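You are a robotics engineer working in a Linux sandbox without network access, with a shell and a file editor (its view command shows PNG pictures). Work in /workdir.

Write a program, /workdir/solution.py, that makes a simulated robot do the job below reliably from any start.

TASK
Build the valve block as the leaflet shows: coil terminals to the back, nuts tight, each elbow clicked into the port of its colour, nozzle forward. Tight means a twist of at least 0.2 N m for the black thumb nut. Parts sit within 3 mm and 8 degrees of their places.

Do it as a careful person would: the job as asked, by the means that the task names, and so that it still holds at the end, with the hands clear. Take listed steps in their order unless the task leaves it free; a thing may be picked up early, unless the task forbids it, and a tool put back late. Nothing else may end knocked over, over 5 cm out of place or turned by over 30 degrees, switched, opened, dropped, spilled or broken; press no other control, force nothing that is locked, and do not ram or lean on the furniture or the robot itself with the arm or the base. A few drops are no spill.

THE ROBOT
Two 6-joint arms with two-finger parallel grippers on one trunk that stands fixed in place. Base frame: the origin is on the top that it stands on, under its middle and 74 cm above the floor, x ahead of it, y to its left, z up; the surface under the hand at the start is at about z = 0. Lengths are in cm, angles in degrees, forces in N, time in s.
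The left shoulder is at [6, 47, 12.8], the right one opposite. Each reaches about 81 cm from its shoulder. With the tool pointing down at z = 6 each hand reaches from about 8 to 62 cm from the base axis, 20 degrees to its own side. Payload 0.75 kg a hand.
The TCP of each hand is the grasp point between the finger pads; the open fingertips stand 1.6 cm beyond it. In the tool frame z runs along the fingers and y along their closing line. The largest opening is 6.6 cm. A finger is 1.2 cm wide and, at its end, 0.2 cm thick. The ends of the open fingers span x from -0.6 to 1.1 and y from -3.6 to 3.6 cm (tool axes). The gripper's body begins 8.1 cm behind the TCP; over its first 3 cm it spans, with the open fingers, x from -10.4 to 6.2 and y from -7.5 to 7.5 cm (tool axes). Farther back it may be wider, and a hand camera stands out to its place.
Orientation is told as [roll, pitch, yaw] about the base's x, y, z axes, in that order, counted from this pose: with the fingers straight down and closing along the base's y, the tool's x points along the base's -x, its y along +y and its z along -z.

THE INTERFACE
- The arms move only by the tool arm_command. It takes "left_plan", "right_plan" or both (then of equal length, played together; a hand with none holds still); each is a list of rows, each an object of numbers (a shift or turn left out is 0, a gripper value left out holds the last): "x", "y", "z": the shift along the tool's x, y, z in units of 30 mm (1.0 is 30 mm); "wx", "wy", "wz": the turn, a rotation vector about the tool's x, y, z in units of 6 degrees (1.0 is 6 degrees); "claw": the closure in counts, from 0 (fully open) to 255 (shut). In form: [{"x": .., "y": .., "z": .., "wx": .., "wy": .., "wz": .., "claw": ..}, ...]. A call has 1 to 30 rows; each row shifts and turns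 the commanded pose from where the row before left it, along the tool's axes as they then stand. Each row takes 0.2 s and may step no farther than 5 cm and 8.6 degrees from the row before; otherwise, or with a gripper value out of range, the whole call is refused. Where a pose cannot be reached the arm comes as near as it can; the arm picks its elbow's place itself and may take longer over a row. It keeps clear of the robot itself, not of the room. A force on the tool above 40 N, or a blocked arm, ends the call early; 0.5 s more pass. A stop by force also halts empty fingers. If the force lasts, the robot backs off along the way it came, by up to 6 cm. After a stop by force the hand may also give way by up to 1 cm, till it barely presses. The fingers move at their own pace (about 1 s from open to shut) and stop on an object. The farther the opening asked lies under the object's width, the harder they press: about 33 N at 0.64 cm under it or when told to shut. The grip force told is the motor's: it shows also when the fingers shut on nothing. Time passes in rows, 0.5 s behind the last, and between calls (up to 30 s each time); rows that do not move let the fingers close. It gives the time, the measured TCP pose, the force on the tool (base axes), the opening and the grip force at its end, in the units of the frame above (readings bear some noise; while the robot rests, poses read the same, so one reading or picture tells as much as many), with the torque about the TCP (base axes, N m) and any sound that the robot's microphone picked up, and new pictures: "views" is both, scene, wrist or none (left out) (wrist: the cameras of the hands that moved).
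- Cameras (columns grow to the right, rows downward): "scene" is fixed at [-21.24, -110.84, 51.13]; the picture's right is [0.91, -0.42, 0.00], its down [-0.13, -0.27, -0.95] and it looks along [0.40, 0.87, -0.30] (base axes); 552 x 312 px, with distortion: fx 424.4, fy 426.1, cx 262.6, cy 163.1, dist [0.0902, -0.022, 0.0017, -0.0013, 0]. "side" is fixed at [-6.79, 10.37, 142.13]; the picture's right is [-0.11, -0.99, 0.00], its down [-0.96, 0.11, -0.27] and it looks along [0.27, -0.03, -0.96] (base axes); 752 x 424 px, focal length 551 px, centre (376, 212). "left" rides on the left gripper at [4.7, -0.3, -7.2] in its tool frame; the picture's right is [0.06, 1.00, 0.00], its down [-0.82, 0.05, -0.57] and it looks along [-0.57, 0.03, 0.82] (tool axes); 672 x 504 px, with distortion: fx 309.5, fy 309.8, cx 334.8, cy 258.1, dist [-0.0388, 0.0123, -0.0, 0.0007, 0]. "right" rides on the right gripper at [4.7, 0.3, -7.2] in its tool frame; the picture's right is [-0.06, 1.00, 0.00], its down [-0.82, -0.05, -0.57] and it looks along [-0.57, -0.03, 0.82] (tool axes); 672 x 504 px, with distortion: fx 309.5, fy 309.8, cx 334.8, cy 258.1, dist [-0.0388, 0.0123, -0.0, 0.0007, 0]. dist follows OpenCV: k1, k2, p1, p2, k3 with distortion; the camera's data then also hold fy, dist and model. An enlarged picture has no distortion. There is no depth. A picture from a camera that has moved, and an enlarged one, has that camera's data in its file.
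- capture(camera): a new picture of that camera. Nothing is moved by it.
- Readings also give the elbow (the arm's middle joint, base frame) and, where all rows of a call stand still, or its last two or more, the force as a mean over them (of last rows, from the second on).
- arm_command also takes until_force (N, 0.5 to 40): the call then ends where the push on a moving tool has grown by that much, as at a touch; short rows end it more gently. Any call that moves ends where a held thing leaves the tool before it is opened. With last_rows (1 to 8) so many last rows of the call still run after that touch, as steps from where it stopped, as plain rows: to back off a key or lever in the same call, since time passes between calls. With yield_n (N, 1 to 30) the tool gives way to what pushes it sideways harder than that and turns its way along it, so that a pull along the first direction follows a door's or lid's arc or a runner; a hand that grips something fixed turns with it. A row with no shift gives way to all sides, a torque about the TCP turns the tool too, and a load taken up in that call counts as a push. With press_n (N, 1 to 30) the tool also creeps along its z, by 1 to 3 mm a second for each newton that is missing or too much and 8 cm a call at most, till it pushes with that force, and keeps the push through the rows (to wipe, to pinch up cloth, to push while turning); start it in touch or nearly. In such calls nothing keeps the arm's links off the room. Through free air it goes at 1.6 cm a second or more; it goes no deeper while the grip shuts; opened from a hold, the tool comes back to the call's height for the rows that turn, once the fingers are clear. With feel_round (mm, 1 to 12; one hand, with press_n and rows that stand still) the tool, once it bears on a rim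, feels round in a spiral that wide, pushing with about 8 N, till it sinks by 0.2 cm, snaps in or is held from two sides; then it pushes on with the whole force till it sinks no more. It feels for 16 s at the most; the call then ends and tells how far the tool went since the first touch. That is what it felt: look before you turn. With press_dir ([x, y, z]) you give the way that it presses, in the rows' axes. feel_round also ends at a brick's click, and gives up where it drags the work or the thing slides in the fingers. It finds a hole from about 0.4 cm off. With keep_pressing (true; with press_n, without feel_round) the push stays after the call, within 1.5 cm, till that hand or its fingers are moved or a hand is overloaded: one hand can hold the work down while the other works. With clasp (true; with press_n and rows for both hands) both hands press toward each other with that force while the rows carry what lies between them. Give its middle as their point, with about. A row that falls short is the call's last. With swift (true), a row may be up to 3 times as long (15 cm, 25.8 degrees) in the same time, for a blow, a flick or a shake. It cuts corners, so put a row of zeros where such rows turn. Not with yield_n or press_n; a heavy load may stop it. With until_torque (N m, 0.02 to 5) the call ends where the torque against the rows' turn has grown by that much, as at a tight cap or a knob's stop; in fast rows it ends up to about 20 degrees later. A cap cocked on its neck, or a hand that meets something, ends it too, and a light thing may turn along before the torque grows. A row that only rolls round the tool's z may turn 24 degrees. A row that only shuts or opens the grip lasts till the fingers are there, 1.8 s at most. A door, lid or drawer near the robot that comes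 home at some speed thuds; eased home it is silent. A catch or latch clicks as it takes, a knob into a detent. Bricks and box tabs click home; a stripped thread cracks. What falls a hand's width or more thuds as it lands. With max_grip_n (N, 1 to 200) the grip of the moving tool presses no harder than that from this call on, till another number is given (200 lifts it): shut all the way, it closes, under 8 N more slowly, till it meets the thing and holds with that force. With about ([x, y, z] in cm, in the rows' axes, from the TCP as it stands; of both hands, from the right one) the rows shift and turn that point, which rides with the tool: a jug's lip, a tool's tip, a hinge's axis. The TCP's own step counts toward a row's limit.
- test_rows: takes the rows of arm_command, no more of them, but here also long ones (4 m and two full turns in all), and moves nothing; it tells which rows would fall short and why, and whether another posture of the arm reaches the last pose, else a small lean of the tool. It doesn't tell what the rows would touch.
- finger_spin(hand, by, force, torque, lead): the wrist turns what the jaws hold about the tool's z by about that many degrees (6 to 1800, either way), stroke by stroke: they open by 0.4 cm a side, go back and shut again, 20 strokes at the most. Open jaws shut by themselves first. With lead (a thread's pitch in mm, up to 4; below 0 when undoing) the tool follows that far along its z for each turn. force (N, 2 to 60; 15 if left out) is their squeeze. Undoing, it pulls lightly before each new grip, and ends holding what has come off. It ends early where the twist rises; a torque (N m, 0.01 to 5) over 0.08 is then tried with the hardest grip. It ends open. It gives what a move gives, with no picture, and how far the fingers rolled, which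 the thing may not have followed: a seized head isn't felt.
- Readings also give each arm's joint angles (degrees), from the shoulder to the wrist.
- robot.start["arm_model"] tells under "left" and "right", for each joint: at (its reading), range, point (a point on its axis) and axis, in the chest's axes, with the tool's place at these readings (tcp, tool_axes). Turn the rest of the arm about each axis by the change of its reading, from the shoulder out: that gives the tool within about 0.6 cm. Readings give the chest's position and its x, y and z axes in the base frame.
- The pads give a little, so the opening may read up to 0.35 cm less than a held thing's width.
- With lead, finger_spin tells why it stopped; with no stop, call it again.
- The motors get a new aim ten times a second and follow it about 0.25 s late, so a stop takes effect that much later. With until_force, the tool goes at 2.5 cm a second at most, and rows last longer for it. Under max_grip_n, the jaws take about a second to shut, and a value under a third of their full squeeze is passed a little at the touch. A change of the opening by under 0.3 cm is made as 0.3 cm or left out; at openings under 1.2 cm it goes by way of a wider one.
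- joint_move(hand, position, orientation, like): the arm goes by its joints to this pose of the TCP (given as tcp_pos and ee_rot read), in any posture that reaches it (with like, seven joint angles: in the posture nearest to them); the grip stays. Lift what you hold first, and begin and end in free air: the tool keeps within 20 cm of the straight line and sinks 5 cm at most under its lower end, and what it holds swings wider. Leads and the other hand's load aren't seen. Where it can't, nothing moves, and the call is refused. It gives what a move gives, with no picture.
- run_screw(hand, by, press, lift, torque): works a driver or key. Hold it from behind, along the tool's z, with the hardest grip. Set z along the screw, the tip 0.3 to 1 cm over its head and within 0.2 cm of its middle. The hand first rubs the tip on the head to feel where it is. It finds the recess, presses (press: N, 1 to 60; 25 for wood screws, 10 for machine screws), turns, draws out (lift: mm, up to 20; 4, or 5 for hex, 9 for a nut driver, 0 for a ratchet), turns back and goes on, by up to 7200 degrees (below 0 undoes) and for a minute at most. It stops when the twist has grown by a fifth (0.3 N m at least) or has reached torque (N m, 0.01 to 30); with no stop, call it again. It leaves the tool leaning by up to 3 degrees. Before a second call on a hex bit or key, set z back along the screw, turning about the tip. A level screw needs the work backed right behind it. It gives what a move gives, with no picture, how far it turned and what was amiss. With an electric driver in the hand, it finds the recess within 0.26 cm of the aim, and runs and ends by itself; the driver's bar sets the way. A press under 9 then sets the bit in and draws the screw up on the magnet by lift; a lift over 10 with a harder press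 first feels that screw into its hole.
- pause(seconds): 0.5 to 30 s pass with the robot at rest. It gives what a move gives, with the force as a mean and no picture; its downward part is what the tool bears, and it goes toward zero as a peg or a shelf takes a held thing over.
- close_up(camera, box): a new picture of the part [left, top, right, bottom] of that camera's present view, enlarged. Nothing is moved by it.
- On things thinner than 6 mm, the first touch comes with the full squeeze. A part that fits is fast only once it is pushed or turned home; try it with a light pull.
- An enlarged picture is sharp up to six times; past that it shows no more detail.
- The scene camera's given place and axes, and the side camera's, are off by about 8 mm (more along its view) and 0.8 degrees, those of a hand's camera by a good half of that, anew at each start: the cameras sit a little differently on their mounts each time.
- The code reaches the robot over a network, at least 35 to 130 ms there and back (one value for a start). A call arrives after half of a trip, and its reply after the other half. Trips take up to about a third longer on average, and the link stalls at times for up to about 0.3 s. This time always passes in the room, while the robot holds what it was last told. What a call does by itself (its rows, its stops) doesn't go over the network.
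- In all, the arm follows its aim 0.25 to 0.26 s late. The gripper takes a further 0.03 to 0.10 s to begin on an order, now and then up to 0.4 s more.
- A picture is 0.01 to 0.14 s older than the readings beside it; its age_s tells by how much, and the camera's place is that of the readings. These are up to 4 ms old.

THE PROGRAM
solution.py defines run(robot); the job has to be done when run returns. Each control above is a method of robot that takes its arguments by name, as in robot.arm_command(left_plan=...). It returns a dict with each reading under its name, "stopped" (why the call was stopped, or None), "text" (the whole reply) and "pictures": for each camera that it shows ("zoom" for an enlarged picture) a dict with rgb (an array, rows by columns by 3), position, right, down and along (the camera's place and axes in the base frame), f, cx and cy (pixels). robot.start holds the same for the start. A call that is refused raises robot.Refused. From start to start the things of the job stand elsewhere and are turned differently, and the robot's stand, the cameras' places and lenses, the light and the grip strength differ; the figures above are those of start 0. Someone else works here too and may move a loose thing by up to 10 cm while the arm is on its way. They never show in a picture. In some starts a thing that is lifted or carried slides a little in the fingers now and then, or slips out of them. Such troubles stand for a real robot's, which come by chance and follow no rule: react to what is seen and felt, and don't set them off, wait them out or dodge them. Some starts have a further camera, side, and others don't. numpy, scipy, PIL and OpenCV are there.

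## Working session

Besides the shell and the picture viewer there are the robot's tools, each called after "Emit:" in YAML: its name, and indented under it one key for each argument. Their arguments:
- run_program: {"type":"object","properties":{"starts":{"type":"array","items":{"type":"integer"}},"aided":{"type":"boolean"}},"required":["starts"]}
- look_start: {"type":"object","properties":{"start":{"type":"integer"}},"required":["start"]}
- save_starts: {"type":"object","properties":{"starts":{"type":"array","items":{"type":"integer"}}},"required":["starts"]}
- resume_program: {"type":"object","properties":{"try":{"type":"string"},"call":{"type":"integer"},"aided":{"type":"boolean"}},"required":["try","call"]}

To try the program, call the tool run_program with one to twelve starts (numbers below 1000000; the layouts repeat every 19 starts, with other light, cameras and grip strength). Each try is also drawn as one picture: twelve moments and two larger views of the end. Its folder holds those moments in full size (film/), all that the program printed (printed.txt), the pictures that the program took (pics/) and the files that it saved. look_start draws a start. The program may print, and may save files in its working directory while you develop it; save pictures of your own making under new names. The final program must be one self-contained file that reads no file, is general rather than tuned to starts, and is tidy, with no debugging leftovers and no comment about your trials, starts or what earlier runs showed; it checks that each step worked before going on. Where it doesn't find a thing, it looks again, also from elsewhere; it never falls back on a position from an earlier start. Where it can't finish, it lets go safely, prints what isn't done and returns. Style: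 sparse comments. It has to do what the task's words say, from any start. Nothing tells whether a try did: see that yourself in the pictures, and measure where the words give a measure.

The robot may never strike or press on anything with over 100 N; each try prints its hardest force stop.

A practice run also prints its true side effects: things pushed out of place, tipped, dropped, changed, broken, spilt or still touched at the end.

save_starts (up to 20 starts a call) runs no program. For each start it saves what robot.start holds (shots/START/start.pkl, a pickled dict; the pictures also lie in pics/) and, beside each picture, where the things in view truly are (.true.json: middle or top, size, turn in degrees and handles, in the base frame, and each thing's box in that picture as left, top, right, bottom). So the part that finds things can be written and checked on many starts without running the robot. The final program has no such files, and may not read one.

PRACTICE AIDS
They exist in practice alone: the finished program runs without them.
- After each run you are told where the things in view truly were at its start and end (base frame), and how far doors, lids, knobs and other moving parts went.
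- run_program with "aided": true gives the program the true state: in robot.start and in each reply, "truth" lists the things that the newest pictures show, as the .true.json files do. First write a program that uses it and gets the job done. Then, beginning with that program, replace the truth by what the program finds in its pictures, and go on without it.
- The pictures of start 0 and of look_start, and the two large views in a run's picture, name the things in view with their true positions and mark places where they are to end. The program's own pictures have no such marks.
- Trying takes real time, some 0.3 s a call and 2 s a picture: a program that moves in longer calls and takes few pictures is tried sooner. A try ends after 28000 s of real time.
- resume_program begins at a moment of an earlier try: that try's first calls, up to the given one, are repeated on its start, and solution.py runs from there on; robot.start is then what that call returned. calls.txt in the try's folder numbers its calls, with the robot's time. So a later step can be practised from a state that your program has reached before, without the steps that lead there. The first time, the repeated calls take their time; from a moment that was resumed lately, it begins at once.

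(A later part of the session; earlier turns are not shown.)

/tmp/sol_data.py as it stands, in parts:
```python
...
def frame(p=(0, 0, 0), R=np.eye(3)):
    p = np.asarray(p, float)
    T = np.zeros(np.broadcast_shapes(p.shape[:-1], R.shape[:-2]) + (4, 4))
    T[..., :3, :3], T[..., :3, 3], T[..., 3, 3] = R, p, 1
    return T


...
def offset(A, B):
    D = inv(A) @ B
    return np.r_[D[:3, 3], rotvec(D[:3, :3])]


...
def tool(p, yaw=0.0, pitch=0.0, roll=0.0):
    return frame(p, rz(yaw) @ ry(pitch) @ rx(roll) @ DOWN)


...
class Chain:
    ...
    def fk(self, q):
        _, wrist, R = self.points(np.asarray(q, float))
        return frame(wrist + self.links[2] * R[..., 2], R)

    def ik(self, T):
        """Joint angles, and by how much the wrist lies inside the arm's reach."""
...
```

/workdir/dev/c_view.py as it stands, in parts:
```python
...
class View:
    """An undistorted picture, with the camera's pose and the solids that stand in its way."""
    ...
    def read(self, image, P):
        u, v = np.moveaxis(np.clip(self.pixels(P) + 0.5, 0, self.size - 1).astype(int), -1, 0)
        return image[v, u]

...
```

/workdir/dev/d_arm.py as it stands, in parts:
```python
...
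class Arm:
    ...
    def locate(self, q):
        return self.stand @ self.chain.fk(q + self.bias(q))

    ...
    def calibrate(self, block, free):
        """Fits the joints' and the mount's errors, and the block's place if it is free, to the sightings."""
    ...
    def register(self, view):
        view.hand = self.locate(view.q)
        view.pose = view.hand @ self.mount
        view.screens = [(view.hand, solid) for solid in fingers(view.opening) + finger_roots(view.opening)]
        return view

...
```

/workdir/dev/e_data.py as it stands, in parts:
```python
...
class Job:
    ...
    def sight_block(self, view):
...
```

Emit:
run_program:
  starts: [10,11,12,13,14,15,16,17,18]

```text
start 10: the program ran to its end; ended at 128 s after 91 calls; force stops 0; side effects: none; picture: runs/016_start10/film.png
truly, at the start (base frame, cm): valve plunger middle [32.3, 33.2, 1.4], turned 101.0 degrees; valve coil middle [31.7, 15.4, 1.4], turned -104.0 degrees; valve plunger middle [12.2, 21.3, 1.4], turned 122.0 degrees; valve coil middle [26.5, 21.1, 1.4], turned -59.0 degrees; valve plunger middle [40.9, -4.7, 1.4], turned 154.0 degrees; valve coil middle [16.0, 14.4, 1.4], turned -80.0 degrees; valve plunger middle [26.1, 35.9, 1.4], turned -141.0 degrees; valve coil middle [5.5, 25.4, 1.4], turned -103.0 degrees; clamp bar middle [15.5, -0.4, 0.5], turned -68.0 degrees; red hose elbow middle [45.2, -19.7, 0.8], turned -100.0 degrees; yellow hose elbow middle [13.1, -15.9, 0.8], turned 1.0 degrees; green hose elbow middle [29.5, -27.0, 0.8], turned -73.0 degrees; blue hose elbow middle [47.0, -37.4, 0.8], turned -89.0 degrees; black thumb nut middle [29.8, -16.5, 0.8], turned -163.0 degrees; black thumb nut middle [14.2, -30.9, 0.8], turned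 45.0 degrees; air manifold middle [31.4, 0.0, 4.6], turned -90.0 degrees
truly, at the end (base frame, cm): valve plunger middle [32.3, 33.2, 1.4], turned 101.0 degrees; valve coil middle [31.7, 15.4, 1.4], turned -104.0 degrees; valve plunger middle [12.2, 21.3, 1.4], turned 122.0 degrees; valve coil middle [26.5, 21.1, 1.4], turned -59.0 degrees; valve plunger middle [40.9, -4.7, 1.4], turned 154.0 degrees; valve coil middle [16.0, 14.4, 1.4], turned -80.0 degrees; valve plunger middle [26.1, 35.9, 1.4], turned -141.0 degrees; valve coil middle [5.5, 25.4, 1.4], turned -103.0 degrees; clamp bar middle [15.5, -0.4, 0.5], turned -68.0 degrees; yellow hose elbow middle [13.1, -15.9, 0.8], turned 1.0 degrees; green hose elbow middle [29.5, -27.0, 0.8], turned -73.0 degrees; blue hose elbow middle [47.0, -37.4, 0.8], turned -89.0 degrees; black thumb nut middle [29.8, -16.5, 0.8], turned -163.0 degrees; black thumb nut middle [14.2, -30.9, 0.8], turned 45.0 degrees; hex bolt middle [51.5, -51.7, 0.9], turned -89.0 degrees; hex bolt middle [56.0, -51.6, 0.9], turned -89.0 degrees

start 11: the program ran to its end; ended at 130 s after 91 calls; force stops 0; side effects: none; picture: runs/016_start11/film.png
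truly, at the start (base frame, cm): valve plunger middle [46.6, 35.0, 1.4], turned 166.0 degrees; valve coil middle [32.8, 16.5, 1.4], turned -161.0 degrees; valve plunger middle [23.9, 20.2, 1.4], turned -64.0 degrees; valve coil middle [32.2, 22.2, 1.4], turned -75.0 degrees; valve plunger middle [11.1, 15.8, 1.4], turned -144.0 degrees; valve coil middle [18.7, 17.0, 1.4], turned -76.0 degrees; valve plunger middle [17.4, 11.7, 1.4], turned 18.0 degrees; valve coil middle [22.9, 28.6, 1.4], turned -31.0 degrees; clamp bar middle [18.1, -6.4, 0.5], turned -86.0 degrees; red hose elbow middle [27.1, -29.5, 0.8], turned 86.0 degrees; yellow hose elbow middle [35.9, -47.6, 0.8], turned 169.0 degrees; green hose elbow middle [48.3, -38.1, 0.8], turned 111.0 degrees; blue hose elbow middle [31.5, -17.6, 0.8], turned 78.0 degrees; black thumb nut middle [47.3, -27.0, 0.8], turned -124.0 degrees; black thumb nut middle [20.2, -42.9, 0.8], turned -84.0 degrees; leaflet middle [48.3, 11.1, 13.3], turned -94.0 degrees
truly, at the end (base frame, cm): valve plunger middle [46.6, 35.0, 1.4], turned 166.0 degrees; valve coil middle [32.8, 16.5, 1.4], turned -161.0 degrees; valve plunger middle [23.9, 20.2, 1.4], turned -64.0 degrees; valve coil middle [32.2, 22.2, 1.4], turned -75.0 degrees; valve plunger middle [11.1, 15.8, 1.4], turned -144.0 degrees; valve coil middle [18.7, 17.0, 1.4], turned -76.0 degrees; valve plunger middle [17.4, 11.7, 1.4], turned 18.0 degrees; valve coil middle [22.9, 28.6, 1.4], turned -31.0 degrees; clamp bar middle [18.1, -6.4, 0.5], turned -86.0 degrees; red hose elbow middle [27.1, -29.5, 0.8], turned 86.0 degrees; yellow hose elbow middle [35.9, -47.6, 0.8], turned 169.0 degrees; green hose elbow middle [48.3, -38.1, 0.8], turned 111.0 degrees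; blue hose elbow middle [31.5, -17.6, 0.8], turned 78.0 degrees; black thumb nut middle [47.3, -27.0, 0.8], turned -124.0 degrees; black thumb nut middle [20.2, -42.9, 0.8], turned -84.0 degrees; air fitting middle [48.2, 52.2, 1.2], turned -94.0 degrees

start 12: the program ran to its end; ended at 133 s after 91 calls; force stops 0; side effects: none; picture: runs/016_start12/film.png
truly, at the start (base frame, cm): valve plunger middle [29.1, 14.9, 1.4], turned -174.0 degrees; valve coil middle [35.5, 22.7, 1.4], turned -91.0 degrees; valve plunger middle [42.1, 38.4, 1.4], turned -35.0 degrees; valve coil middle [36.4, 28.0, 1.4], turned -83.0 degrees; valve plunger middle [26.1, -1.2, 1.4], turned -63.0 degrees; valve coil middle [19.9, 18.1, 1.4], turned -13.0 degrees; valve coil middle [29.4, 31.1, 1.4], turned -64.0 degrees; clamp bar middle [49.7, 5.1, 0.5], turned 88.0 degrees; red hose elbow middle [60.9, -20.1, 0.8], turned 148.0 degrees; yellow hose elbow middle [53.2, -18.0, 0.8], turned -28.0 degrees; green hose elbow middle [54.7, -31.6, 0.8], turned -46.0 degrees; blue hose elbow middle [60.9, -30.6, 0.8], turned 100.0 degrees; black thumb nut middle [28.6, -15.9, 0.8], turned 71.0 degrees; black thumb nut middle [35.1, -20.3, 0.8], turned -163.0 degrees; air manifold middle [41.4, 0.0, 4.6], turned -90.0 degrees; leaflet middle [64.1, 10.7, 13.3], turned -91.0 degrees
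truly, at the end (base frame, cm): valve plunger middle [29.1, 14.9, 1.4], turned -174.0 degrees; valve coil middle [35.5, 22.7, 1.4], turned -91.0 degrees; valve plunger middle [42.1, 38.4, 1.4], turned -35.0 degrees; valve coil middle [36.4, 28.0, 1.4], turned -83.0 degrees; valve plunger middle [26.1, -1.2, 1.4], turned -63.0 degrees; valve coil middle [19.9, 18.1, 1.4], turned -13.0 degrees; valve plunger middle [19.8, 22.3, 1.4], turned -57.0 degrees; valve coil middle [29.4, 31.1, 1.4], turned -64.0 degrees; clamp bar middle [49.7, 5.1, 0.5], turned 88.0 degrees; red hose elbow middle [60.9, -20.1, 0.8], turned 148.0 degrees; yellow hose elbow middle [53.2, -18.0, 0.8], turned -28.0 degrees; green hose elbow middle [54.7, -31.6, 0.8], turned -46.0 degrees; blue hose elbow middle [60.9, -30.6, 0.8], turned 100.0 degrees; black thumb nut middle [28.6, -15.9, 0.8], turned 71.0 degrees; black thumb nut middle [35.1, -20.3, 0.8], turned -163.0 degrees

start 13: the program ran to its end; ended at 132 s after 91 calls; force stops 0; side effects: none; picture: runs/016_start13/film.png
truly, at the start (base frame, cm): valve plunger middle [33.6, 23.0, 1.4], turned -9.0 degrees; valve coil middle [50.4, 6.9, 1.4], turned 153.0 degrees; valve plunger middle [35.6, 30.2, 1.4], turned -109.0 degrees; valve coil middle [20.8, 29.8, 1.4], turned -65.0 degrees; valve plunger middle [28.4, 17.8, 1.4], turned 58.0 degrees; valve coil middle [22.1, 19.1, 1.4], turned -130.0 degrees; valve plunger middle [26.9, 9.4, 1.4], turned 103.0 degrees; valve coil middle [28.8, 37.9, 1.4], turned -91.0 degrees; clamp bar middle [32.1, 0.9, 0.5], turned -96.0 degrees; red hose elbow middle [32.0, -33.7, 0.8], turned 83.0 degrees; yellow hose elbow middle [58.5, -39.9, 0.8], turned -7.0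 degrees; green hose elbow middle [48.0, -38.2, 0.8], turned -28.0 degrees; blue hose elbow middle [24.4, -15.8, 0.8], turned 7.0 degrees; black thumb nut middle [30.4, -22.8, 0.8], turned 110.0 degrees; black thumb nut middle [50.4, -5.5, 0.8], turned -9.0 degrees; air manifold middle [41.4, 0.0, 4.6], turned -90.0 degrees
truly, at the end (base frame, cm): valve plunger middle [33.6, 23.0, 1.4], turned -9.0 degrees; valve coil middle [50.4, 6.9, 1.4], turned 153.0 degrees; valve plunger middle [35.6, 30.2, 1.4], turned -109.0 degrees; valve coil middle [20.8, 29.8, 1.4], turned -65.0 degrees; valve plunger middle [28.4, 17.8, 1.4], turned 58.0 degrees; valve coil middle [22.1, 19.1, 1.4], turned -130.0 degrees; valve plunger middle [26.9, 9.4, 1.4], turned 103.0 degrees; valve coil middle [28.8, 37.9, 1.4], turned -91.0 degrees; clamp bar middle [32.1, 0.9, 0.5], turned -96.0 degrees; red hose elbow middle [32.0, -33.7, 0.8], turned 83.0 degrees; yellow hose elbow middle [58.5, -39.9, 0.8], turned -7.0 degrees; green hose elbow middle [48.0, -38.2, 0.8], turned -28.0 degrees; blue hose elbow middle [24.4, -15.8, 0.8], turned 7.0 degrees; black thumb nut middle [30.4, -22.8, 0.8], turned 110.0 degrees; black thumb nut middle [50.4, -5.5, 0.8], turned -9.0 degrees

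start 14: the program ran to its end; ended at 126 s after 91 calls; force stops 0; side effects: none; picture: runs/016_start14/film.png
truly, at the start (base frame, cm): valve plunger middle [26.2, 22.5, 1.4], turned -178.0 degrees; valve coil middle [10.0, 11.8, 1.4], turned -68.0 degrees; valve plunger middle [30.3, 22.4, 1.4], turned 43.0 degrees; valve coil middle [42.7, 31.9, 1.4], turned -177.0 degrees; valve plunger middle [27.6, 17.0, 1.4], turned 37.0 degrees; valve coil middle [23.2, 13.3, 1.4], turned -11.0 degrees; valve plunger middle [31.7, 18.9, 1.4], turned 16.0 degrees; valve coil middle [4.6, 18.2, 1.4], turned -130.0 degrees; clamp bar middle [17.6, -2.0, 0.5], turned -112.0 degrees; red hose elbow middle [36.5, -17.9, 1.3], turned 86.0 degrees; yellow hose elbow middle [43.7, -26.9, 0.8], turned -167.0 degrees; green hose elbow middle [37.2, -41.8, 0.8], turned 21.0 degrees; blue hose elbow middle [50.2, -39.0, 0.8], turned -165.0 degrees; black thumb nut middle [25.0, -23.4, 0.8], turned 137.0 degrees; black thumb nut middle [19.6, -33.9, 0.8], turned -146.0 degrees; air manifold middle [31.4, 0.0, 4.6], turned -90.0 degrees
truly, at the end (base frame, cm): valve plunger middle [26.2, 22.5, 1.4], turned -178.0 degrees; valve coil middle [10.0, 11.8, 1.4], turned -68.0 degrees; valve plunger middle [30.3, 22.4, 1.4], turned 43.0 degrees; valve coil middle [42.7, 31.9, 1.4], turned -177.0 degrees; valve plunger middle [27.6, 17.0, 1.4], turned 37.0 degrees; valve coil middle [23.2, 13.3, 1.4], turned -11.0 degrees; valve plunger middle [31.7, 18.9, 1.4], turned 16.0 degrees; valve coil middle [4.6, 18.2, 1.4], turned -130.0 degrees; clamp bar middle [17.6, -2.0, 0.5], turned -112.0 degrees; red hose elbow middle [36.5, -17.9, 1.3], turned 86.0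 degrees; yellow hose elbow middle [43.7, -26.9, 0.8], turned -167.0 degrees; green hose elbow middle [37.2, -41.8, 0.8], turned 21.0 degrees; blue hose elbow middle [50.2, -39.0, 0.8], turned -165.0 degrees; black thumb nut middle [25.0, -23.4, 0.8], turned 137.0 degrees; black thumb nut middle [19.6, -33.9, 0.8], turned -146.0 degrees; hex bolt middle [51.5, -51.7, 0.9], turned -89.0 degrees

start 15: the program ran to its end; ended at 126 s after 88 calls; force stops 0; side effects: none; picture: runs/016_start15/film.png
truly, at the start (base frame, cm): valve plunger middle [17.6, 27.1, 1.4], turned -7.0 degrees; valve coil middle [35.4, 9.6, 1.4], turned 160.0 degrees; valve plunger middle [27.6, 33.4, 1.4], turned 138.0 degrees; valve coil middle [35.5, 15.4, 1.4], turned 8.0 degrees; valve plunger middle [28.0, 44.8, 1.4], turned 132.0 degrees; valve coil middle [28.4, 20.8, 1.4], turned 4.0 degrees; valve plunger middle [4.8, 10.0, 1.4], turned -45.0 degrees; valve coil middle [26.4, 28.2, 1.4], turned 143.0 degrees; clamp bar middle [12.0, 10.3, 0.5], turned -92.0 degrees; red hose elbow middle [36.6, -20.4, 0.8], turned 35.0 degrees; yellow hose elbow middle [34.2, -3.7, 0.8], turned -54.0 degrees; green hose elbow middle [35.1, -10.9, 0.8], turned 96.0 degrees; blue hose elbow middle [38.1, -29.8, 0.8], turned -120.0 degrees; black thumb nut middle [9.9, -6.8, 0.8], turned 139.0 degrees; black thumb nut middle [19.7, -12.4, 0.8], turned 163.0 degrees; air manifold middle [26.4, 5.0, 4.6], turned -90.0 degrees
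truly, at the end (base frame, cm): valve plunger middle [17.6, 27.1, 1.4], turned -7.0 degrees; valve coil middle [35.4, 9.6, 1.4], turned 160.0 degrees; valve plunger middle [27.6, 33.4, 1.4], turned 138.0 degrees; valve coil middle [35.5, 15.4, 1.4], turned 8.0 degrees; valve plunger middle [28.0, 44.8, 1.4], turned 132.0 degrees; valve coil middle [28.4, 20.8, 1.4], turned 4.0 degrees; valve plunger middle [4.8, 10.0, 1.4], turned -45.0 degrees; valve coil middle [26.4, 28.2, 1.4], turned 143.0 degrees; clamp bar middle [12.0, 10.3, 0.5], turned -92.0 degrees; red hose elbow middle [36.6, -20.4, 0.8], turned 35.0 degrees; yellow hose elbow middle [34.2, -3.7, 0.8], turned -54.0 degrees; green hose elbow middle [35.1, -10.9, 0.8], turned 96.0 degrees; blue hose elbow middle [38.1, -29.8, 0.8], turned -120.0 degrees; black thumb nut middle [9.9, -6.8, 0.8], turned 139.0 degrees; black thumb nut middle [19.7, -12.4, 0.8], turned 163.0 degrees; hex bolt middle [46.5, -46.7, 0.9], turned -89.0 degrees
skip -20

start 16: the program ran to its end; ended at 127 s after 91 calls; force stops 0; side effects: none; picture: runs/016_start16/film.png
truly, at the start (base frame, cm): valve plunger middle [37.0, 40.2, 1.4], turned -171.0 degrees; valve coil middle [46.0, 17.4, 1.4], turned -151.0 degrees; valve plunger middle [44.6, 1.7, 1.4], turned 127.0 degrees; valve coil middle [47.4, 33.7, 1.4], turned -107.0 degrees; valve plunger middle [39.9, 36.0, 1.4], turned -128.0 degrees; valve coil middle [26.6, 31.0, 1.4], turned 82.0 degrees; valve plunger middle [28.1, 23.6, 1.4], turned -89.0 degrees; valve coil middle [28.0, 41.3, 1.4], turned 174.0 degrees; clamp bar middle [24.4, 4.2, 0.5], turned -113.0 degrees; red hose elbow middle [54.5, -32.9, 0.8], turned -141.0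 degrees; yellow hose elbow middle [35.1, -12.3, 0.8], turned 112.0 degrees; green hose elbow middle [41.7, -29.1, 2.2], turned -90.0 degrees; blue hose elbow middle [41.7, -20.3, 2.2], turned -90.0 degrees; black thumb nut middle [28.7, -17.3, 0.8], turned 112.0 degrees; black thumb nut middle [21.6, -29.4, 0.8], turned 15.0 degrees; air manifold middle [36.4, 5.0, 4.6], turned -90.0 degrees
truly, at the end (base frame, cm): valve plunger middle [37.0, 40.2, 1.4], turned -171.0 degrees; valve coil middle [46.0, 17.4, 1.4], turned -151.0 degrees; valve plunger middle [44.6, 1.7, 1.4], turned 127.0 degrees; valve coil middle [47.4, 33.7, 1.4], turned -107.0 degrees; valve plunger middle [39.9, 36.0, 1.4], turned -128.0 degrees; valve coil middle [26.6, 31.0, 1.4], turned 82.0 degrees; valve plunger middle [28.1, 23.6, 1.4], turned -89.0 degrees; valve coil middle [28.0, 41.3, 1.4], turned 174.0 degrees; clamp bar middle [24.4, 4.2, 0.5], turned -113.0 degrees; red hose elbow middle [54.5, -32.9, 0.8], turned -141.0 degrees; yellow hose elbow middle [35.1, -12.3, 0.8], turned 112.0 degrees; green hose elbow middle [41.7, -29.1, 2.2], turned -90.0 degrees; blue hose elbow middle [41.7, -20.3, 2.2], turned -90.0 degrees; black thumb nut middle [28.7, -17.3, 0.8], turned 112.0 degrees; black thumb nut middle [21.6, -29.4, 0.8], turned 15.0 degrees; hex bolt middle [56.5, -46.7, 0.9], turned -89.0 degrees

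start 17: the program ran to its end; ended at 132 s after 91 calls; force stops 0; side effects: none; picture: runs/016_start17/film.png
truly, at the start (base frame, cm): valve plunger middle [22.1, 24.0, 1.4], turned -155.0 degrees; valve coil middle [17.7, 19.5, 1.4], turned 103.0 degrees; valve plunger middle [25.3, 21.7, 1.4], turned -151.0 degrees; valve coil middle [21.1, 31.4, 1.4], turned -85.0 degrees; valve plunger middle [9.1, 31.1, 1.4], turned 173.0 degrees; valve coil middle [4.7, 19.2, 1.4], turned -149.0 degrees; valve plunger middle [51.3, 38.0, 1.4], turned -59.0 degrees; valve coil middle [20.3, 37.2, 1.4], turned -28.0 degrees; clamp bar middle [0.0, -15.6, 0.5], turned -34.0 degrees; red hose elbow middle [27.0, -14.8, 0.8], turned 168.0 degrees; yellow hose elbow middle [46.7, -19.9, 0.8], turned -81.0 degrees; green hose elbow middle [25.2, -28.5, 0.8], turned -123.0 degrees; blue hose elbow middle [31.7, -20.3, 2.2], turned -90.0 degrees; black thumb nut middle [26.1, -22.3, 0.8], turned -52.0 degrees; black thumb nut middle [21.1, -41.5, 0.8], turned -174.0 degrees; air manifold middle [26.4, 5.0, 4.6], turned -90.0 degrees
truly, at the end (base frame, cm): valve plunger middle [22.1, 24.0, 1.4], turned -155.0 degrees; valve coil middle [17.7, 19.5, 1.4], turned 103.0 degrees; valve plunger middle [25.3, 21.7, 1.4], turned -151.0 degrees; valve coil middle [21.1, 31.4, 1.4], turned -85.0 degrees; valve plunger middle [9.1, 31.1, 1.4], turned 173.0 degrees; valve coil middle [4.7, 19.2, 1.4], turned -149.0 degrees; valve plunger middle [51.3, 38.0, 1.4], turned -59.0 degrees; valve coil middle [20.3, 37.2, 1.4], turned -28.0 degrees; clamp bar middle [0.0, -15.6, 0.5], turned -34.0 degrees; red hose elbow middle [27.0, -14.8, 0.8], turned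 168.0 degrees; yellow hose elbow middle [46.7, -19.9, 0.8], turned -81.0 degrees; green hose elbow middle [25.2, -28.5, 0.8], turned -123.0 degrees; blue hose elbow middle [31.7, -20.3, 2.2], turned -90.0 degrees; black thumb nut middle [26.1, -22.3, 0.8], turned -52.0 degrees; black thumb nut middle [21.1, -41.5, 0.8], turned -174.0 degrees; hex bolt middle [46.5, -46.7, 0.9], turned -89.0 degrees

start 18: the program ran to its end; ended at 121 s after 85 calls; force stops 0; side effects: none; picture: runs/016_start18/film.png
truly, at the start (base frame, cm): valve plunger middle [10.5, 20.3, 1.4], turned -61.0 degrees; valve coil middle [19.5, 21.9, 1.4], turned 44.0 degrees; valve plunger middle [28.7, 11.3, 1.4], turned 133.0 degrees; valve coil middle [39.7, 27.6, 1.4], turned -136.0 degrees; valve plunger middle [23.5, 35.2, 1.4], turned 153.0 degrees; valve coil middle [4.5, 12.2, 1.4], turned -140.0 degrees; valve plunger middle [29.5, -6.3, 1.4], turned -28.0 degrees; valve coil middle [12.2, 31.6, 1.4], turned -138.0 degrees; clamp bar middle [8.0, -5.1, 0.5], turned -87.0 degrees; red hose elbow middle [26.2, -17.4, 1.3], turned 163.0 degrees; yellow hose elbow middle [29.4, -11.8, 0.8], turned 5.0 degrees; green hose elbow middle [35.8, -26.0, 0.8], turned 5.0 degrees; blue hose elbow middle [20.9, -24.2, 0.8], turned -69.0 degrees; black thumb nut middle [13.7, -0.8, 0.8], turned 53.0 degrees; black thumb nut middle [12.2, -28.9, 0.8], turned 102.0 degrees; leaflet middle [44.5, 1.2, 13.3], turned -89.0 degrees
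truly, at the end (base frame, cm): valve plunger middle [10.5, 20.3, 1.4], turned -61.0 degrees; valve coil middle [19.5, 21.9, 1.4], turned 44.0 degrees; valve plunger middle [28.7, 11.3, 1.4], turned 133.0 degrees; valve coil middle [39.7, 27.6, 1.4], turned -136.0 degrees; valve plunger middle [23.5, 35.2, 1.4], turned 153.0 degrees; valve coil middle [4.5, 12.2, 1.4], turned -140.0 degrees; valve plunger middle [29.5, -6.3, 1.4], turned -28.0 degrees; valve coil middle [12.2, 31.6, 1.4], turned -138.0 degrees; clamp bar middle [8.0, -5.1, 0.5], turned -87.0 degrees; red hose elbow middle [26.2, -17.4, 1.3], turned 163.0 degrees; yellow hose elbow middle [29.4, -11.8, 0.8], turned 5.0 degrees; green hose elbow middle [35.8, -26.0, 0.8], turned 5.0 degrees; blue hose elbow middle [20.9, -24.2, 0.8], turned -69.0 degrees; black thumb nut middle [13.7, -0.8, 0.8], turned 53.0 degrees; black thumb nut middle [12.2, -28.9, 0.8], turned 102.0 degrees; air fitting middle [38.2, 52.2, 1.2], turned -94.0 degrees
skip -20
skip -20
```

```bash
cd /workdir; ls runs/016_start18 runs/016_start18/pics | head -40; cat summ.py; python3 - <<'E'
import json,glob
T={}
for f in glob.glob('shots/18/pics/*.true.json'):
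    for t in json.load(open(f))['things']:
        T[(t['name'],tuple(t['centre']))]=t
for k,t in sorted(T.items()): print({a:b for a,b in t.items() if a!='box'})
E
```

```text
runs/016_start18:
calls.txt
film
film.png
log.pkl
pics
printed.txt
solution.py
spy.pkl
spy.txt

runs/016_start18/pics:
000_left.json
000_left.png
000_right.json
000_right.png
000_scene.json
000_scene.png
000_side.json
000_side.png
007_left.json
007_left.png
011_left.json
011_left.png
014_left.json
014_left.png
018_left.json
018_left.png
021_left.json
021_left.png
025_left.json
025_left.png
030_right.json
030_right.png
033_right.json
033_right.png
037_right.json
037_right.png
040_right.json
040_right.png
import json,glob,pickle
for s in range(19):
    th={}
    for f in glob.glob(f'shots/{s}/pics/*.true.json'):
        for t in json.load(open(f))['things']:
            th[(t['name'],tuple(t['centre']))]=t
    d=pickle.load(open(f'shots/{s}/start.pkl','rb'))
    print('==',s,list(d['pictures']),d['left_tcp_pos'],d['right_tcp_pos'],d['arm_model']['left']['point'][0],d['arm_model']['right']['point'][0], d['chest position'])
    for k in sorted(th):
        t=th[k]; print('   ',t['name'],t['centre'],t['yaw'],t['tilt'],t['size'] if t['name'] in('air manifold','clamp bar') else '')
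{'name': 'black thumb nut', 'centre': [12.2, -28.9, 0.8], 'size': [2.8, 2.8, 1.5], 'yaw': 102.0, 'tilt': 0, 'foot_top_z': [0.0, 1.5]}
{'name': 'black thumb nut', 'centre': [13.7, -0.8, 0.8], 'size': [2.8, 2.8, 1.5], 'yaw': 53.0, 'tilt': 0, 'foot_top_z': [0.0, 1.5]}
{'name': 'blue hose elbow', 'centre': [20.9, -24.2, 0.8], 'size': [1.6, 3.2, 3.3], 'yaw': -69.0, 'tilt': 90, 'foot_top_z': [0.0, 1.6]}
{'name': 'clamp bar', 'centre': [8.0, -5.1, 0.5], 'size': [21.6, 2.2, 0.9], 'yaw': -87.0, 'tilt': 0, 'foot_top_z': [0.0, 0.9]}
{'name': 'green hose elbow', 'centre': [35.8, -26.0, 0.8], 'size': [1.6, 3.2, 3.3], 'yaw': 5.0, 'tilt': 90, 'foot_top_z': [0.0, 1.6]}
{'name': 'leaflet', 'centre': [44.5, 1.2, 13.3], 'size': [42.0, 19.3, 26.5], 'yaw': -89.0, 'tilt': 0, 'foot_top_z': [0.0, 26.5]}
{'name': 'red hose elbow', 'centre': [26.2, -17.4, 1.3], 'size': [1.6, 3.2, 3.3], 'yaw': 163.0, 'tilt': 90, 'foot_top_z': [0.0, 2.5]}
{'name': 'valve coil', 'centre': [4.5, 12.2, 1.4], 'size': [2.8, 3.3, 2.8], 'yaw': -140.0, 'tilt': 0, 'foot_top_z': [0.0, 2.8]}
{'name': 'valve coil', 'centre': [12.2, 31.6, 1.4], 'size': [2.8, 3.3, 2.8], 'yaw': -138.0, 'tilt': 0, 'foot_top_z': [0.0, 2.8]}
{'name': 'valve coil', 'centre': [19.5, 21.9, 1.4], 'size': [2.8, 3.3, 2.8], 'yaw': 44.0, 'tilt': 0, 'foot_top_z': [0.0, 2.8]}
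{'name': 'valve coil', 'centre': [39.7, 27.6, 1.4], 'size': [2.8, 3.3, 2.8], 'yaw': -136.0, 'tilt': 0, 'foot_top_z': [0.0, 2.8]}
{'name': 'valve plunger', 'centre': [10.5, 20.3, 1.4], 'size': [1.0, 1.0, 2.7], 'yaw': -61.0, 'tilt': 0, 'foot_top_z': [0.0, 2.7]}
{'name': 'valve plunger', 'centre': [23.5, 35.2, 1.4], 'size': [1.0, 1.0, 2.7], 'yaw': 153.0, 'tilt': 0, 'foot_top_z': [0.0, 2.7]}
{'name': 'valve plunger', 'centre': [28.7, 11.3, 1.4], 'size': [1.0, 1.0, 2.7], 'yaw': 133.0, 'tilt': 0, 'foot_top_z': [0.0, 2.7]}
{'name': 'valve plunger', 'centre': [29.5, -6.3, 1.4], 'size': [1.0, 1.0, 2.7], 'yaw': -28.0, 'tilt': 0, 'foot_top_z': [0.0, 2.7]}
{'name': 'yellow hose elbow', 'centre': [29.4, -11.8, 0.8], 'size': [1.6, 3.2, 3.3], 'yaw': 5.0, 'tilt': 90, 'foot_top_z': [0.0, 1.6]}
```

```bash
cd /workdir/dev; cat > off.py <<'E'
"""Offline helpers: load the code and recorded data."""
import glob, json, pickle, sys, os, time
def code(*extra):
    src = ''.join(open('/workdir/dev/' + f).read() for f in ('a_geo.py b_shape.py b2_things.py c_view.py d_arm.py d2_ground.py'.split() + list(extra) + ['dbg.py']))
    open('/tmp/joined.py', 'w').write(src)
    return compile(src, '/tmp/joined.py', 'exec')
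def folder(s):
    return '/workdir/runs/%03d_start%d/' % (14 if s == 0 else 15 if s < 10 else 16, s)
def truth(s):
    T = {}
    for f in glob.glob('/workdir/shots/%d/pics/*.true.json' % s):
        for t in json.load(open(f))['things']:
            T[(t['name'], tuple(t['centre']))] = t
    return [T[k] for k in sorted(T)]
class Fake:
    def __init__(self, s):
        self.start = pickle.load(open(folder(s) + 'spy.pkl', 'rb'))[2]
def logs(s):
    return pickle.load(open(folder(s) + 'log.pkl', 'rb'))
def note(*a): print('  #', *a)
E
cat > t1.py <<'E'
from off import *
exec(code('e_data.py'))
out={}
for s in range(19):
    job=Job(Fake(s));L=logs(s);arms={a.side:a for a in job.arms}
    for l in L:
        a=arms[l['side']];v=View(l['pic']);v.q,v.opening,v.arm=l['q'],l['opening'],a;a.register(v)
        if l['tag']!='fingers':
            if job.sight_block(v) and l['tag']=='cal': job.block=a.calibrate(job.block,a is job.arms[0])
    m=[t for t in truth(s) if t['name']=='air manifold']
    print(s,m[0]['centre'] if m else None,job.block[:3,3],[len(a.sightings) for a in job.arms])
    out[s]=dict(block=m[0]['centre'] if m else None,sight={a.side:a.sightings for a in job.arms})
pickle.dump(out,open('sight.pkl','wb'))
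E
time python3 t1.py
```

```text
0 [41.4, 0.0, 4.6] [41.362  0.165  0.   ] [6, 8]
1 [31.4, 0.0, 4.6] [31.801 -0.093  0.   ] [8, 8]
2 None [ 26.645 -10.018   0.   ] [7, 8]
3 [41.4, 10.0, 4.6] [40.876  9.612  0.   ] [9, 6]
4 [26.4, 5.0, 4.6] [26.148  4.859  0.   ] [8, 7]
5 [26.4, 5.0, 4.6] [24.754  4.663  0.   ] [8, 7]
6 [26.4, 10.0, 4.6] [26.4   10.538  0.   ] [8, 6]
7 [31.4, 0.0, 4.6] [30.473  0.023  0.   ] [7, 8]
8 None [24.234 -5.733  0.   ] [7, 8]
9 [26.4, -5.0, 4.6] [26.789 -4.177  0.   ] [6, 8]
10 [31.4, 0.0, 4.6] [29.952 -0.107  0.   ] [7, 8]
11 None [29.922  0.195  0.   ] [7, 8]
12 [41.4, 0.0, 4.6] [41.286 -0.227  0.   ] [8, 8]
13 [41.4, 0.0, 4.6] [41.021 -0.468  0.   ] [8, 8]
14 [31.4, 0.0, 4.6] [30.838 -0.003  0.   ] [7, 8]
15 [26.4, 5.0, 4.6] [28.159  5.783  0.   ] [8, 6]
16 [36.4, 5.0, 4.6] [36.806  5.143  0.   ] [8, 8]
17 [26.4, 5.0, 4.6] [26.028  4.792  0.   ] [8, 7]
18 None [20.394 -0.332  0.   ] [7, 5]
real	1m27.004s
user	1m26.767s
sys	0m0.630s
```

```bash
cd /workdir/dev; cat > t2.py <<'E'
from off import *
exec(code('e_data.py'))
D=pickle.load(open('sight.pkl','rb'))
BL={2:(26.4,-10),8:(26.4,-5),11:(31.4,0),18:(21.4,0)}
res={}
for s in range(19):
    job=Job(Fake(s));b=BL.get(s) or D[s]['block'];B=frame((b[0],b[1],0))
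    for a in job.arms:
        a.sightings=D[s]['sight'][a.side]
        line='%2d %5s'%(s,a.side)
        for name,doubt in dict(joints=[3]*6+[.5,.5]+[.4]*3+[.6]*3+[1e-3]*6,both=[3]*6+[.5,.5]+[.4]*3+[.6]*3+[2,2,1]+[1e-3]*3).items():
            a.DOUBT=np.array(doubt);a.errors=np.zeros(20);a.calibrate(B,False)
            cams=a.locate(np.array([x[0] for x in a.sightings]))@a.mount
            r=np.array([w@offset(B,C@seen) for C,(_,seen,w) in zip(cams,a.sightings)])
            q=np.array([x[0] for x in a.sightings]);e=(a.locate(q)-a.chain.fk(q))[:,:3,3]
            line+=' | %.2f '%np.sqrt((r**2).mean())+np.array2string(a.errors[:8] if name=='joints' else np.r_[a.errors[:6],a.errors[14:17]],precision=1,floatmode='fixed')+(np.array2string(e.mean(0),precision=1,floatmode='fixed') if name=='both' else '')
        print(line)
E
time python3 t2.py
```

```text
 0  left | 0.52 [-0.1  0.6 -0.7  1.4  0.2 -4.4 -0.2 -0.0] | 0.47 [-0.2  0.4 -0.4  1.4  0.2 -4.5  0.2 -0.1  0.0][0.4 0.0 0.1]
 0 right | 0.73 [-1.0 -0.3  0.1  2.0 -0.3 -3.1  0.1  0.2] | 0.34 [-0.7  0.3 -0.1  2.2 -0.0 -2.9  0.3 -0.2  0.3][ 0.2 -0.1  0.0]
 1  left | 0.59 [-0.2 -0.4  0.3 -0.1 -1.7 -1.6  0.3  0.0] | 0.32 [-0.1  0.1  0.2  0.1 -2.1 -1.5 -0.4  0.1  0.0][-0.1 -0.5 -0.2]
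 1 right | 0.48 [-0.4 -0.1 -0.1  0.2  0.1 -1.1  0.1  0.0] | 0.31 [-0.1 -0.3 -0.2  0.4  0.4 -1.0  0.3 -0.0 -0.1][ 0.3 -0.1  0.1]
 2  left | 0.37 [-0.2 -0.8  0.7  0.0 -2.0 -1.4  0.2  0.0] | 0.33 [-0.4 -0.5  0.3 -0.0 -1.9 -1.5  0.1  0.1 -0.1][-0.0 -0.5  0.1]
 2 right | 1.43 [-0.9  0.8 -0.3 -0.1  0.9 -0.2 -0.4  0.0] | 0.34 [ 0.0 -0.0  0.2  0.2  0.9  0.6  0.8 -0.1  0.0][ 0.6 -0.5  0.0]
 3  left | 0.76 [ 0.6  0.1  0.1 -0.9 -0.6 -2.7 -0.1  0.2] | 0.34 [ 0.3  0.1  0.1 -1.0 -0.5 -2.9  0.3  0.2  0.1][ 0.3  0.1 -0.1]
 3 right | 0.73 [-0.8  0.5 -0.8  0.6  1.3  1.1 -0.1 -0.0] | 0.45 [ 0.5 -0.3  0.2  0.7  1.4  2.4  1.5 -0.4 -0.0][ 0.6 -0.5 -0.1]
 4  left | 0.45 [ 0.3 -0.1  0.1 -0.6 -1.3 -0.2  0.0  0.0] | 0.39 [ 0.1 -0.0 -0.0 -0.8 -1.2 -0.2  0.2  0.1 -0.1][ 0.2 -0.4 -0.1]
 4 right | 0.52 [ 0.1  1.4 -0.4 -1.6 -0.0  1.2 -0.3 -0.1] | 0.34 [ 0.5  0.4  0.1 -1.6  0.0  1.5  0.4  0.2  0.1][ 0.5  0.1 -0.2]
 5  left | 2.60 [ 1.5  0.5 -0.4  0.4  3.3  6.0 -0.2  0.1] | 0.41 [-0.1 -0.4  0.2 -0.5  3.6  4.6  1.7  0.4 -0.1][1.1 1.6 0.2]
 5 right | 0.41 [-0.2  0.4 -0.2  0.2 -0.4  3.0 -0.0 -0.0] | 0.38 [-0.4  0.6 -0.1  0.1 -0.7  2.9 -0.2  0.0  0.2][ 0.1  0.2 -0.2]
 6  left | 1.31 [-0.5  1.5 -0.7  3.7  0.8  2.0 -0.5 -0.1] | 0.41 [-1.2  0.2  0.1  3.4  0.8  1.4  0.8 -0.1 -0.0][ 1.0  0.2 -0.1]
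 6 right | 0.95 [-1.4  0.1 -0.6  1.3  2.9  1.0  0.2 -0.0] | 0.36 [-0.5 -0.1 -0.1  2.1  2.9  1.7  1.3 -0.2  0.0][ 0.8 -1.1 -0.1]
 7  left | 0.88 [ 0.8  1.4 -0.6  0.7  1.5 -2.2 -0.4 -0.2] | 0.33 [-0.1  0.2 -0.2  0.4  2.0 -2.9  1.0  0.0 -0.1][ 0.8  0.5 -0.1]
 7 right | 0.55 [-0.5 -0.4  0.1  1.7 -0.8 -0.9  0.1  0.0] | 0.43 [-0.4  0.4 -0.2  1.8 -0.9 -0.8  0.1 -0.3  0.1][0.0 0.2 0.0]
 8  left | 2.05 [ 2.2 -0.3  0.0 -2.8  3.1  4.2  0.1 -0.0] | 0.34 [ 0.5 -0.3 -0.0 -3.2  3.3  2.6  1.7  0.5 -0.1][ 0.7  1.4 -0.1]
 8 right | 1.54 [-0.1 -1.5  0.7  2.7 -2.7 -2.4  0.5 -0.1] | 0.65 [-0.5  0.2 -0.7  2.3 -2.6 -2.8 -0.8 -0.3 -0.2][-0.7  0.8  0.1]
 9  left | 0.71 [-0.7  3.1 -1.4  5.1  1.5  2.3 -0.7  0.1] | 0.40 [-1.5  0.9 -0.7  5.1  2.4  1.5  1.0 -0.3 -0.2][ 1.0  0.3 -0.5]
 9 right | 0.91 [ 0.8 -0.1  0.4 -0.8 -2.6  0.0  0.2 -0.2] | 0.50 [ 0.3  0.9 -0.0 -1.1 -2.9 -0.3 -0.6 -0.0  0.3][-0.1  0.9 -0.3]
10  left | 1.11 [ 1.3  1.4 -0.6 -0.9  2.0  2.0 -0.5 -0.1] | 0.34 [ 0.2 -0.1 -0.1 -1.2  2.5  1.0  1.3  0.0 -0.1][ 0.7  0.7 -0.1]
10 right | 1.06 [-0.5  0.8 -0.1 -0.3  0.1  0.8 -0.3  0.0] | 0.29 [ 0.0 -0.0  0.2  0.0  0.3  1.2  0.7 -0.0 -0.0][ 0.6 -0.2 -0.0]
11  left | 1.25 [ 1.3  2.6 -1.0  0.7  2.7  2.2 -0.7 -0.3] | 0.36 [ 0.1  0.3 -0.1  0.3  3.2  1.1  1.4 -0.2 -0.1][ 1.2  0.8 -0.3]
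11 right | 0.88 [-0.1  1.2 -0.5 -1.1  0.4  0.2 -0.3  0.0] | 0.32 [ 0.3  0.7 -0.2 -0.8  0.6  0.5  0.6 -0.0  0.1][ 0.6 -0.1 -0.1]
12  left | 0.52 [ 0.2 -0.2  0.2 -0.5 -1.3 -2.9  0.1  0.0] | 0.42 [ 0.2 -0.0  0.1 -0.5 -1.3 -2.9 -0.1  0.1 -0.0][ 0.2 -0.2 -0.1]
12 right | 1.29 [ 0.2  0.6 -0.2 -1.8 -0.2 -1.6 -0.1  0.1] | 0.31 [ 0.5  0.3  0.1 -1.6  0.2 -1.3  0.5  0.1  0.1][ 0.6 -0.0 -0.1]
13  left | 0.54 [ 0.6 -0.3  0.2 -1.3 -0.8 -1.8  0.1  0.1] | 0.27 [ 0.4 -0.1  0.1 -1.3 -0.8 -1.9  0.0  0.2 -0.0][ 0.1 -0.1 -0.1]
13 right | 1.44 [ 0.8  0.7 -0.3 -3.4 -0.1  1.4 -0.2 -0.0] | 0.40 [ 1.1  0.4 -0.0 -3.2  0.5  1.6  0.5  0.2 -0.0][ 0.6  0.0 -0.0]
14  left | 0.49 [ 0.4  0.2  0.2  0.3  0.2 -1.1 -0.1 -0.1] | 0.25 [-0.2 -0.2  0.5 -0.0  0.3 -1.6  0.7  0.1  0.1][ 0.5  0.3 -0.1]
14 right | 2.18 [-1.3  1.3 -0.4  0.1  2.4 -5.9 -0.3 -0.1] | 0.43 [-0.3  0.5  0.1  0.8  2.8 -5.0  1.3 -0.1  0.2][ 0.9 -1.0 -0.1]
15  left | 1.32 [-2.2  0.7 -0.8  3.3 -1.6 -1.7  0.0 -0.2] | 0.46 [-1.4  0.6 -1.0  3.7 -1.6 -1.0 -0.8 -0.3 -0.2][-0.2 -1.2 -0.1]
15 right | 0.81 [-1.3  0.2 -0.3  1.2  1.5 -1.3 -0.1 -0.0] | 0.26 [-0.3  0.0 -0.3  1.9  2.0 -0.4  1.2 -0.2 -0.2][ 0.7 -0.7  0.0]
16  left | 0.52 [-0.4 -0.0  0.2  1.0 -1.8  0.2 -0.0 -0.0] | 0.30 [-0.3  0.2  0.0  1.1 -1.9  0.3 -0.2  0.0 -0.0][ 0.2 -0.5 -0.1]
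16 right | 1.59 [-0.7 -0.4 -0.5  4.1 -2.5  2.0  0.2 -0.0] | 0.38 [-1.1  0.1 -0.6  3.6 -3.5  1.7 -1.0 -0.3 -0.0][-0.6  1.1  0.2]
17  left | 0.51 [ 0.5 -0.1 -0.1 -1.9 -1.5  0.2 -0.0  0.0] | 0.50 [ 0.5  0.0 -0.3 -1.9 -1.4  0.2 -0.0  0.0 -0.1][-0.1 -0.6  0.1]
17 right | 0.58 [ 0.4  0.9 -0.5 -2.8  0.4 -1.9 -0.2 -0.0] | 0.31 [ 0.9  0.2  0.2 -2.6  0.5 -1.5  0.6  0.2  0.3][ 0.7 -0.1  0.0]
18  left | 0.74 [ 1.0 -0.2  0.6 -0.5  0.4  0.3  0.0  0.1] | 0.35 [ 0.4 -0.2  0.4 -1.0  0.8 -0.1  0.7  0.2 -0.2][ 0.5  0.6 -0.2]
18 right | 0.50 [-0.3  1.8 -0.6 -2.8  1.3  0.6 -0.5 -0.0] | 0.40 [-0.1  0.0  0.3 -2.7  1.4  0.8  0.3  0.4 -0.1][ 1.1 -0.4 -0.2]
real	0m32.452s
user	0m32.303s
sys	0m0.182s
```

```bash
cd /workdir/dev; cat > t3.py <<'E'
from off import *
exec(code('e_data.py'))
D=pickle.load(open('sight.pkl','rb'))
BL={2:(26.4,-10),8:(26.4,-5),11:(31.4,0),18:(21.4,0)}
A=[]
for s in range(19):
    job=Job(Fake(s));b=BL.get(s) or D[s]['block'];B=frame((b[0],b[1],0))
    for a in job.arms:
        a.sightings=D[s]['sight'][a.side]
        a.DOUBT=np.array([1.5,.7,.7,3,3,3,.3,.3]+[.4]*3+[.6]*3+[2,1,.5]+[1e-3]*3);a.calibrate(B,False);A.append(a)
E=np.array([a.errors for a in A]);print(E.mean(0),E.std(0),sep='\n')
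print(np.corrcoef(E[:,[0,1,2,3,4,5,6,7,14,15,16]].T).round(2))
def f(p):
    out=[]
    for a in A:
        q=a.chain.ik(tool(a.chain.shoulder*(1,1,0)+p[:3]*(1,a.sign,1),0,p[3]))[0]
        out.append((a.locate(q)-a.chain.fk(q))[:3,3])
    out=np.array(out);f.out=out;return (out-out.mean(0)).ravel()
r=least_squares(f,[40,0,10,0.]);f(r.x);print(r.x,f.out.mean(0),f.out.std(0))
for p in ([40,0,10,0],[35,0,10,0],[30,0,20,0],[45,0,6,0]):
    f(np.array(p,float));print(p,f.out.mean(0),f.out.std(0))
E
time python3 t3.py
```

```text
[-0.072  0.086 -0.036  0.167  0.251 -0.243 -0.003 -0.013 -0.012  0.06   0.089  0.031 -0.018 -0.022  0.459  0.006 -0.015 -0.     0.    -0.   ]
[0.561 0.183 0.218 1.919 1.796 2.086 0.054 0.046 0.273 0.265 0.487 0.158 0.2   0.138 0.674 0.217 0.113 0.    0.    0.   ]
[[ 1.   -0.12  0.52 -0.92  0.13  0.03 -0.19  0.44  0.25  0.62  0.3 ]
 [-0.12  1.   -0.19  0.15 -0.14 -0.12  0.2  -0.22 -0.26 -0.25  0.31]
 [ 0.52 -0.19  1.   -0.55  0.23  0.03 -0.26  0.94  0.38  0.56  0.45]
 [-0.92  0.15 -0.55  1.   -0.12 -0.08  0.14 -0.47 -0.19 -0.82 -0.27]
 [ 0.13 -0.14  0.23 -0.12  1.    0.29  0.07  0.22  0.95  0.11 -0.14]
 [ 0.03 -0.12  0.03 -0.08  0.29  1.   -0.07 -0.03  0.29  0.13 -0.15]
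 [-0.19  0.2  -0.26  0.14  0.07 -0.07  1.   -0.24 -0.03 -0.1   0.06]
 [ 0.44 -0.22  0.94 -0.47  0.22 -0.03 -0.24  1.    0.36  0.5   0.47]
 [ 0.25 -0.26  0.38 -0.19  0.95  0.29 -0.03  0.36  1.    0.15 -0.04]
 [ 0.62 -0.25  0.56 -0.82  0.11  0.13 -0.1   0.5   0.15  1.    0.16]
 [ 0.3   0.31  0.45 -0.27 -0.14 -0.15  0.06  0.47 -0.04  0.16  1.  ]]
[21.516 -1.002 -1.483  0.391] [ 0.392  0.01  -0.019] [0.206 0.113 0.091]
[40, 0, 10, 0] [ 0.401  0.008 -0.029] [0.184 0.153 0.135]
[35, 0, 10, 0] [ 0.402  0.013 -0.023] [0.185 0.165 0.124]
[30, 0, 20, 0] [ 0.408  0.025 -0.012] [0.17  0.24  0.124]
[45, 0, 6, 0] [ 0.396  0.001 -0.036] [0.191 0.144 0.148]
real	0m14.567s
user	0m14.570s
sys	0m0.180s
```

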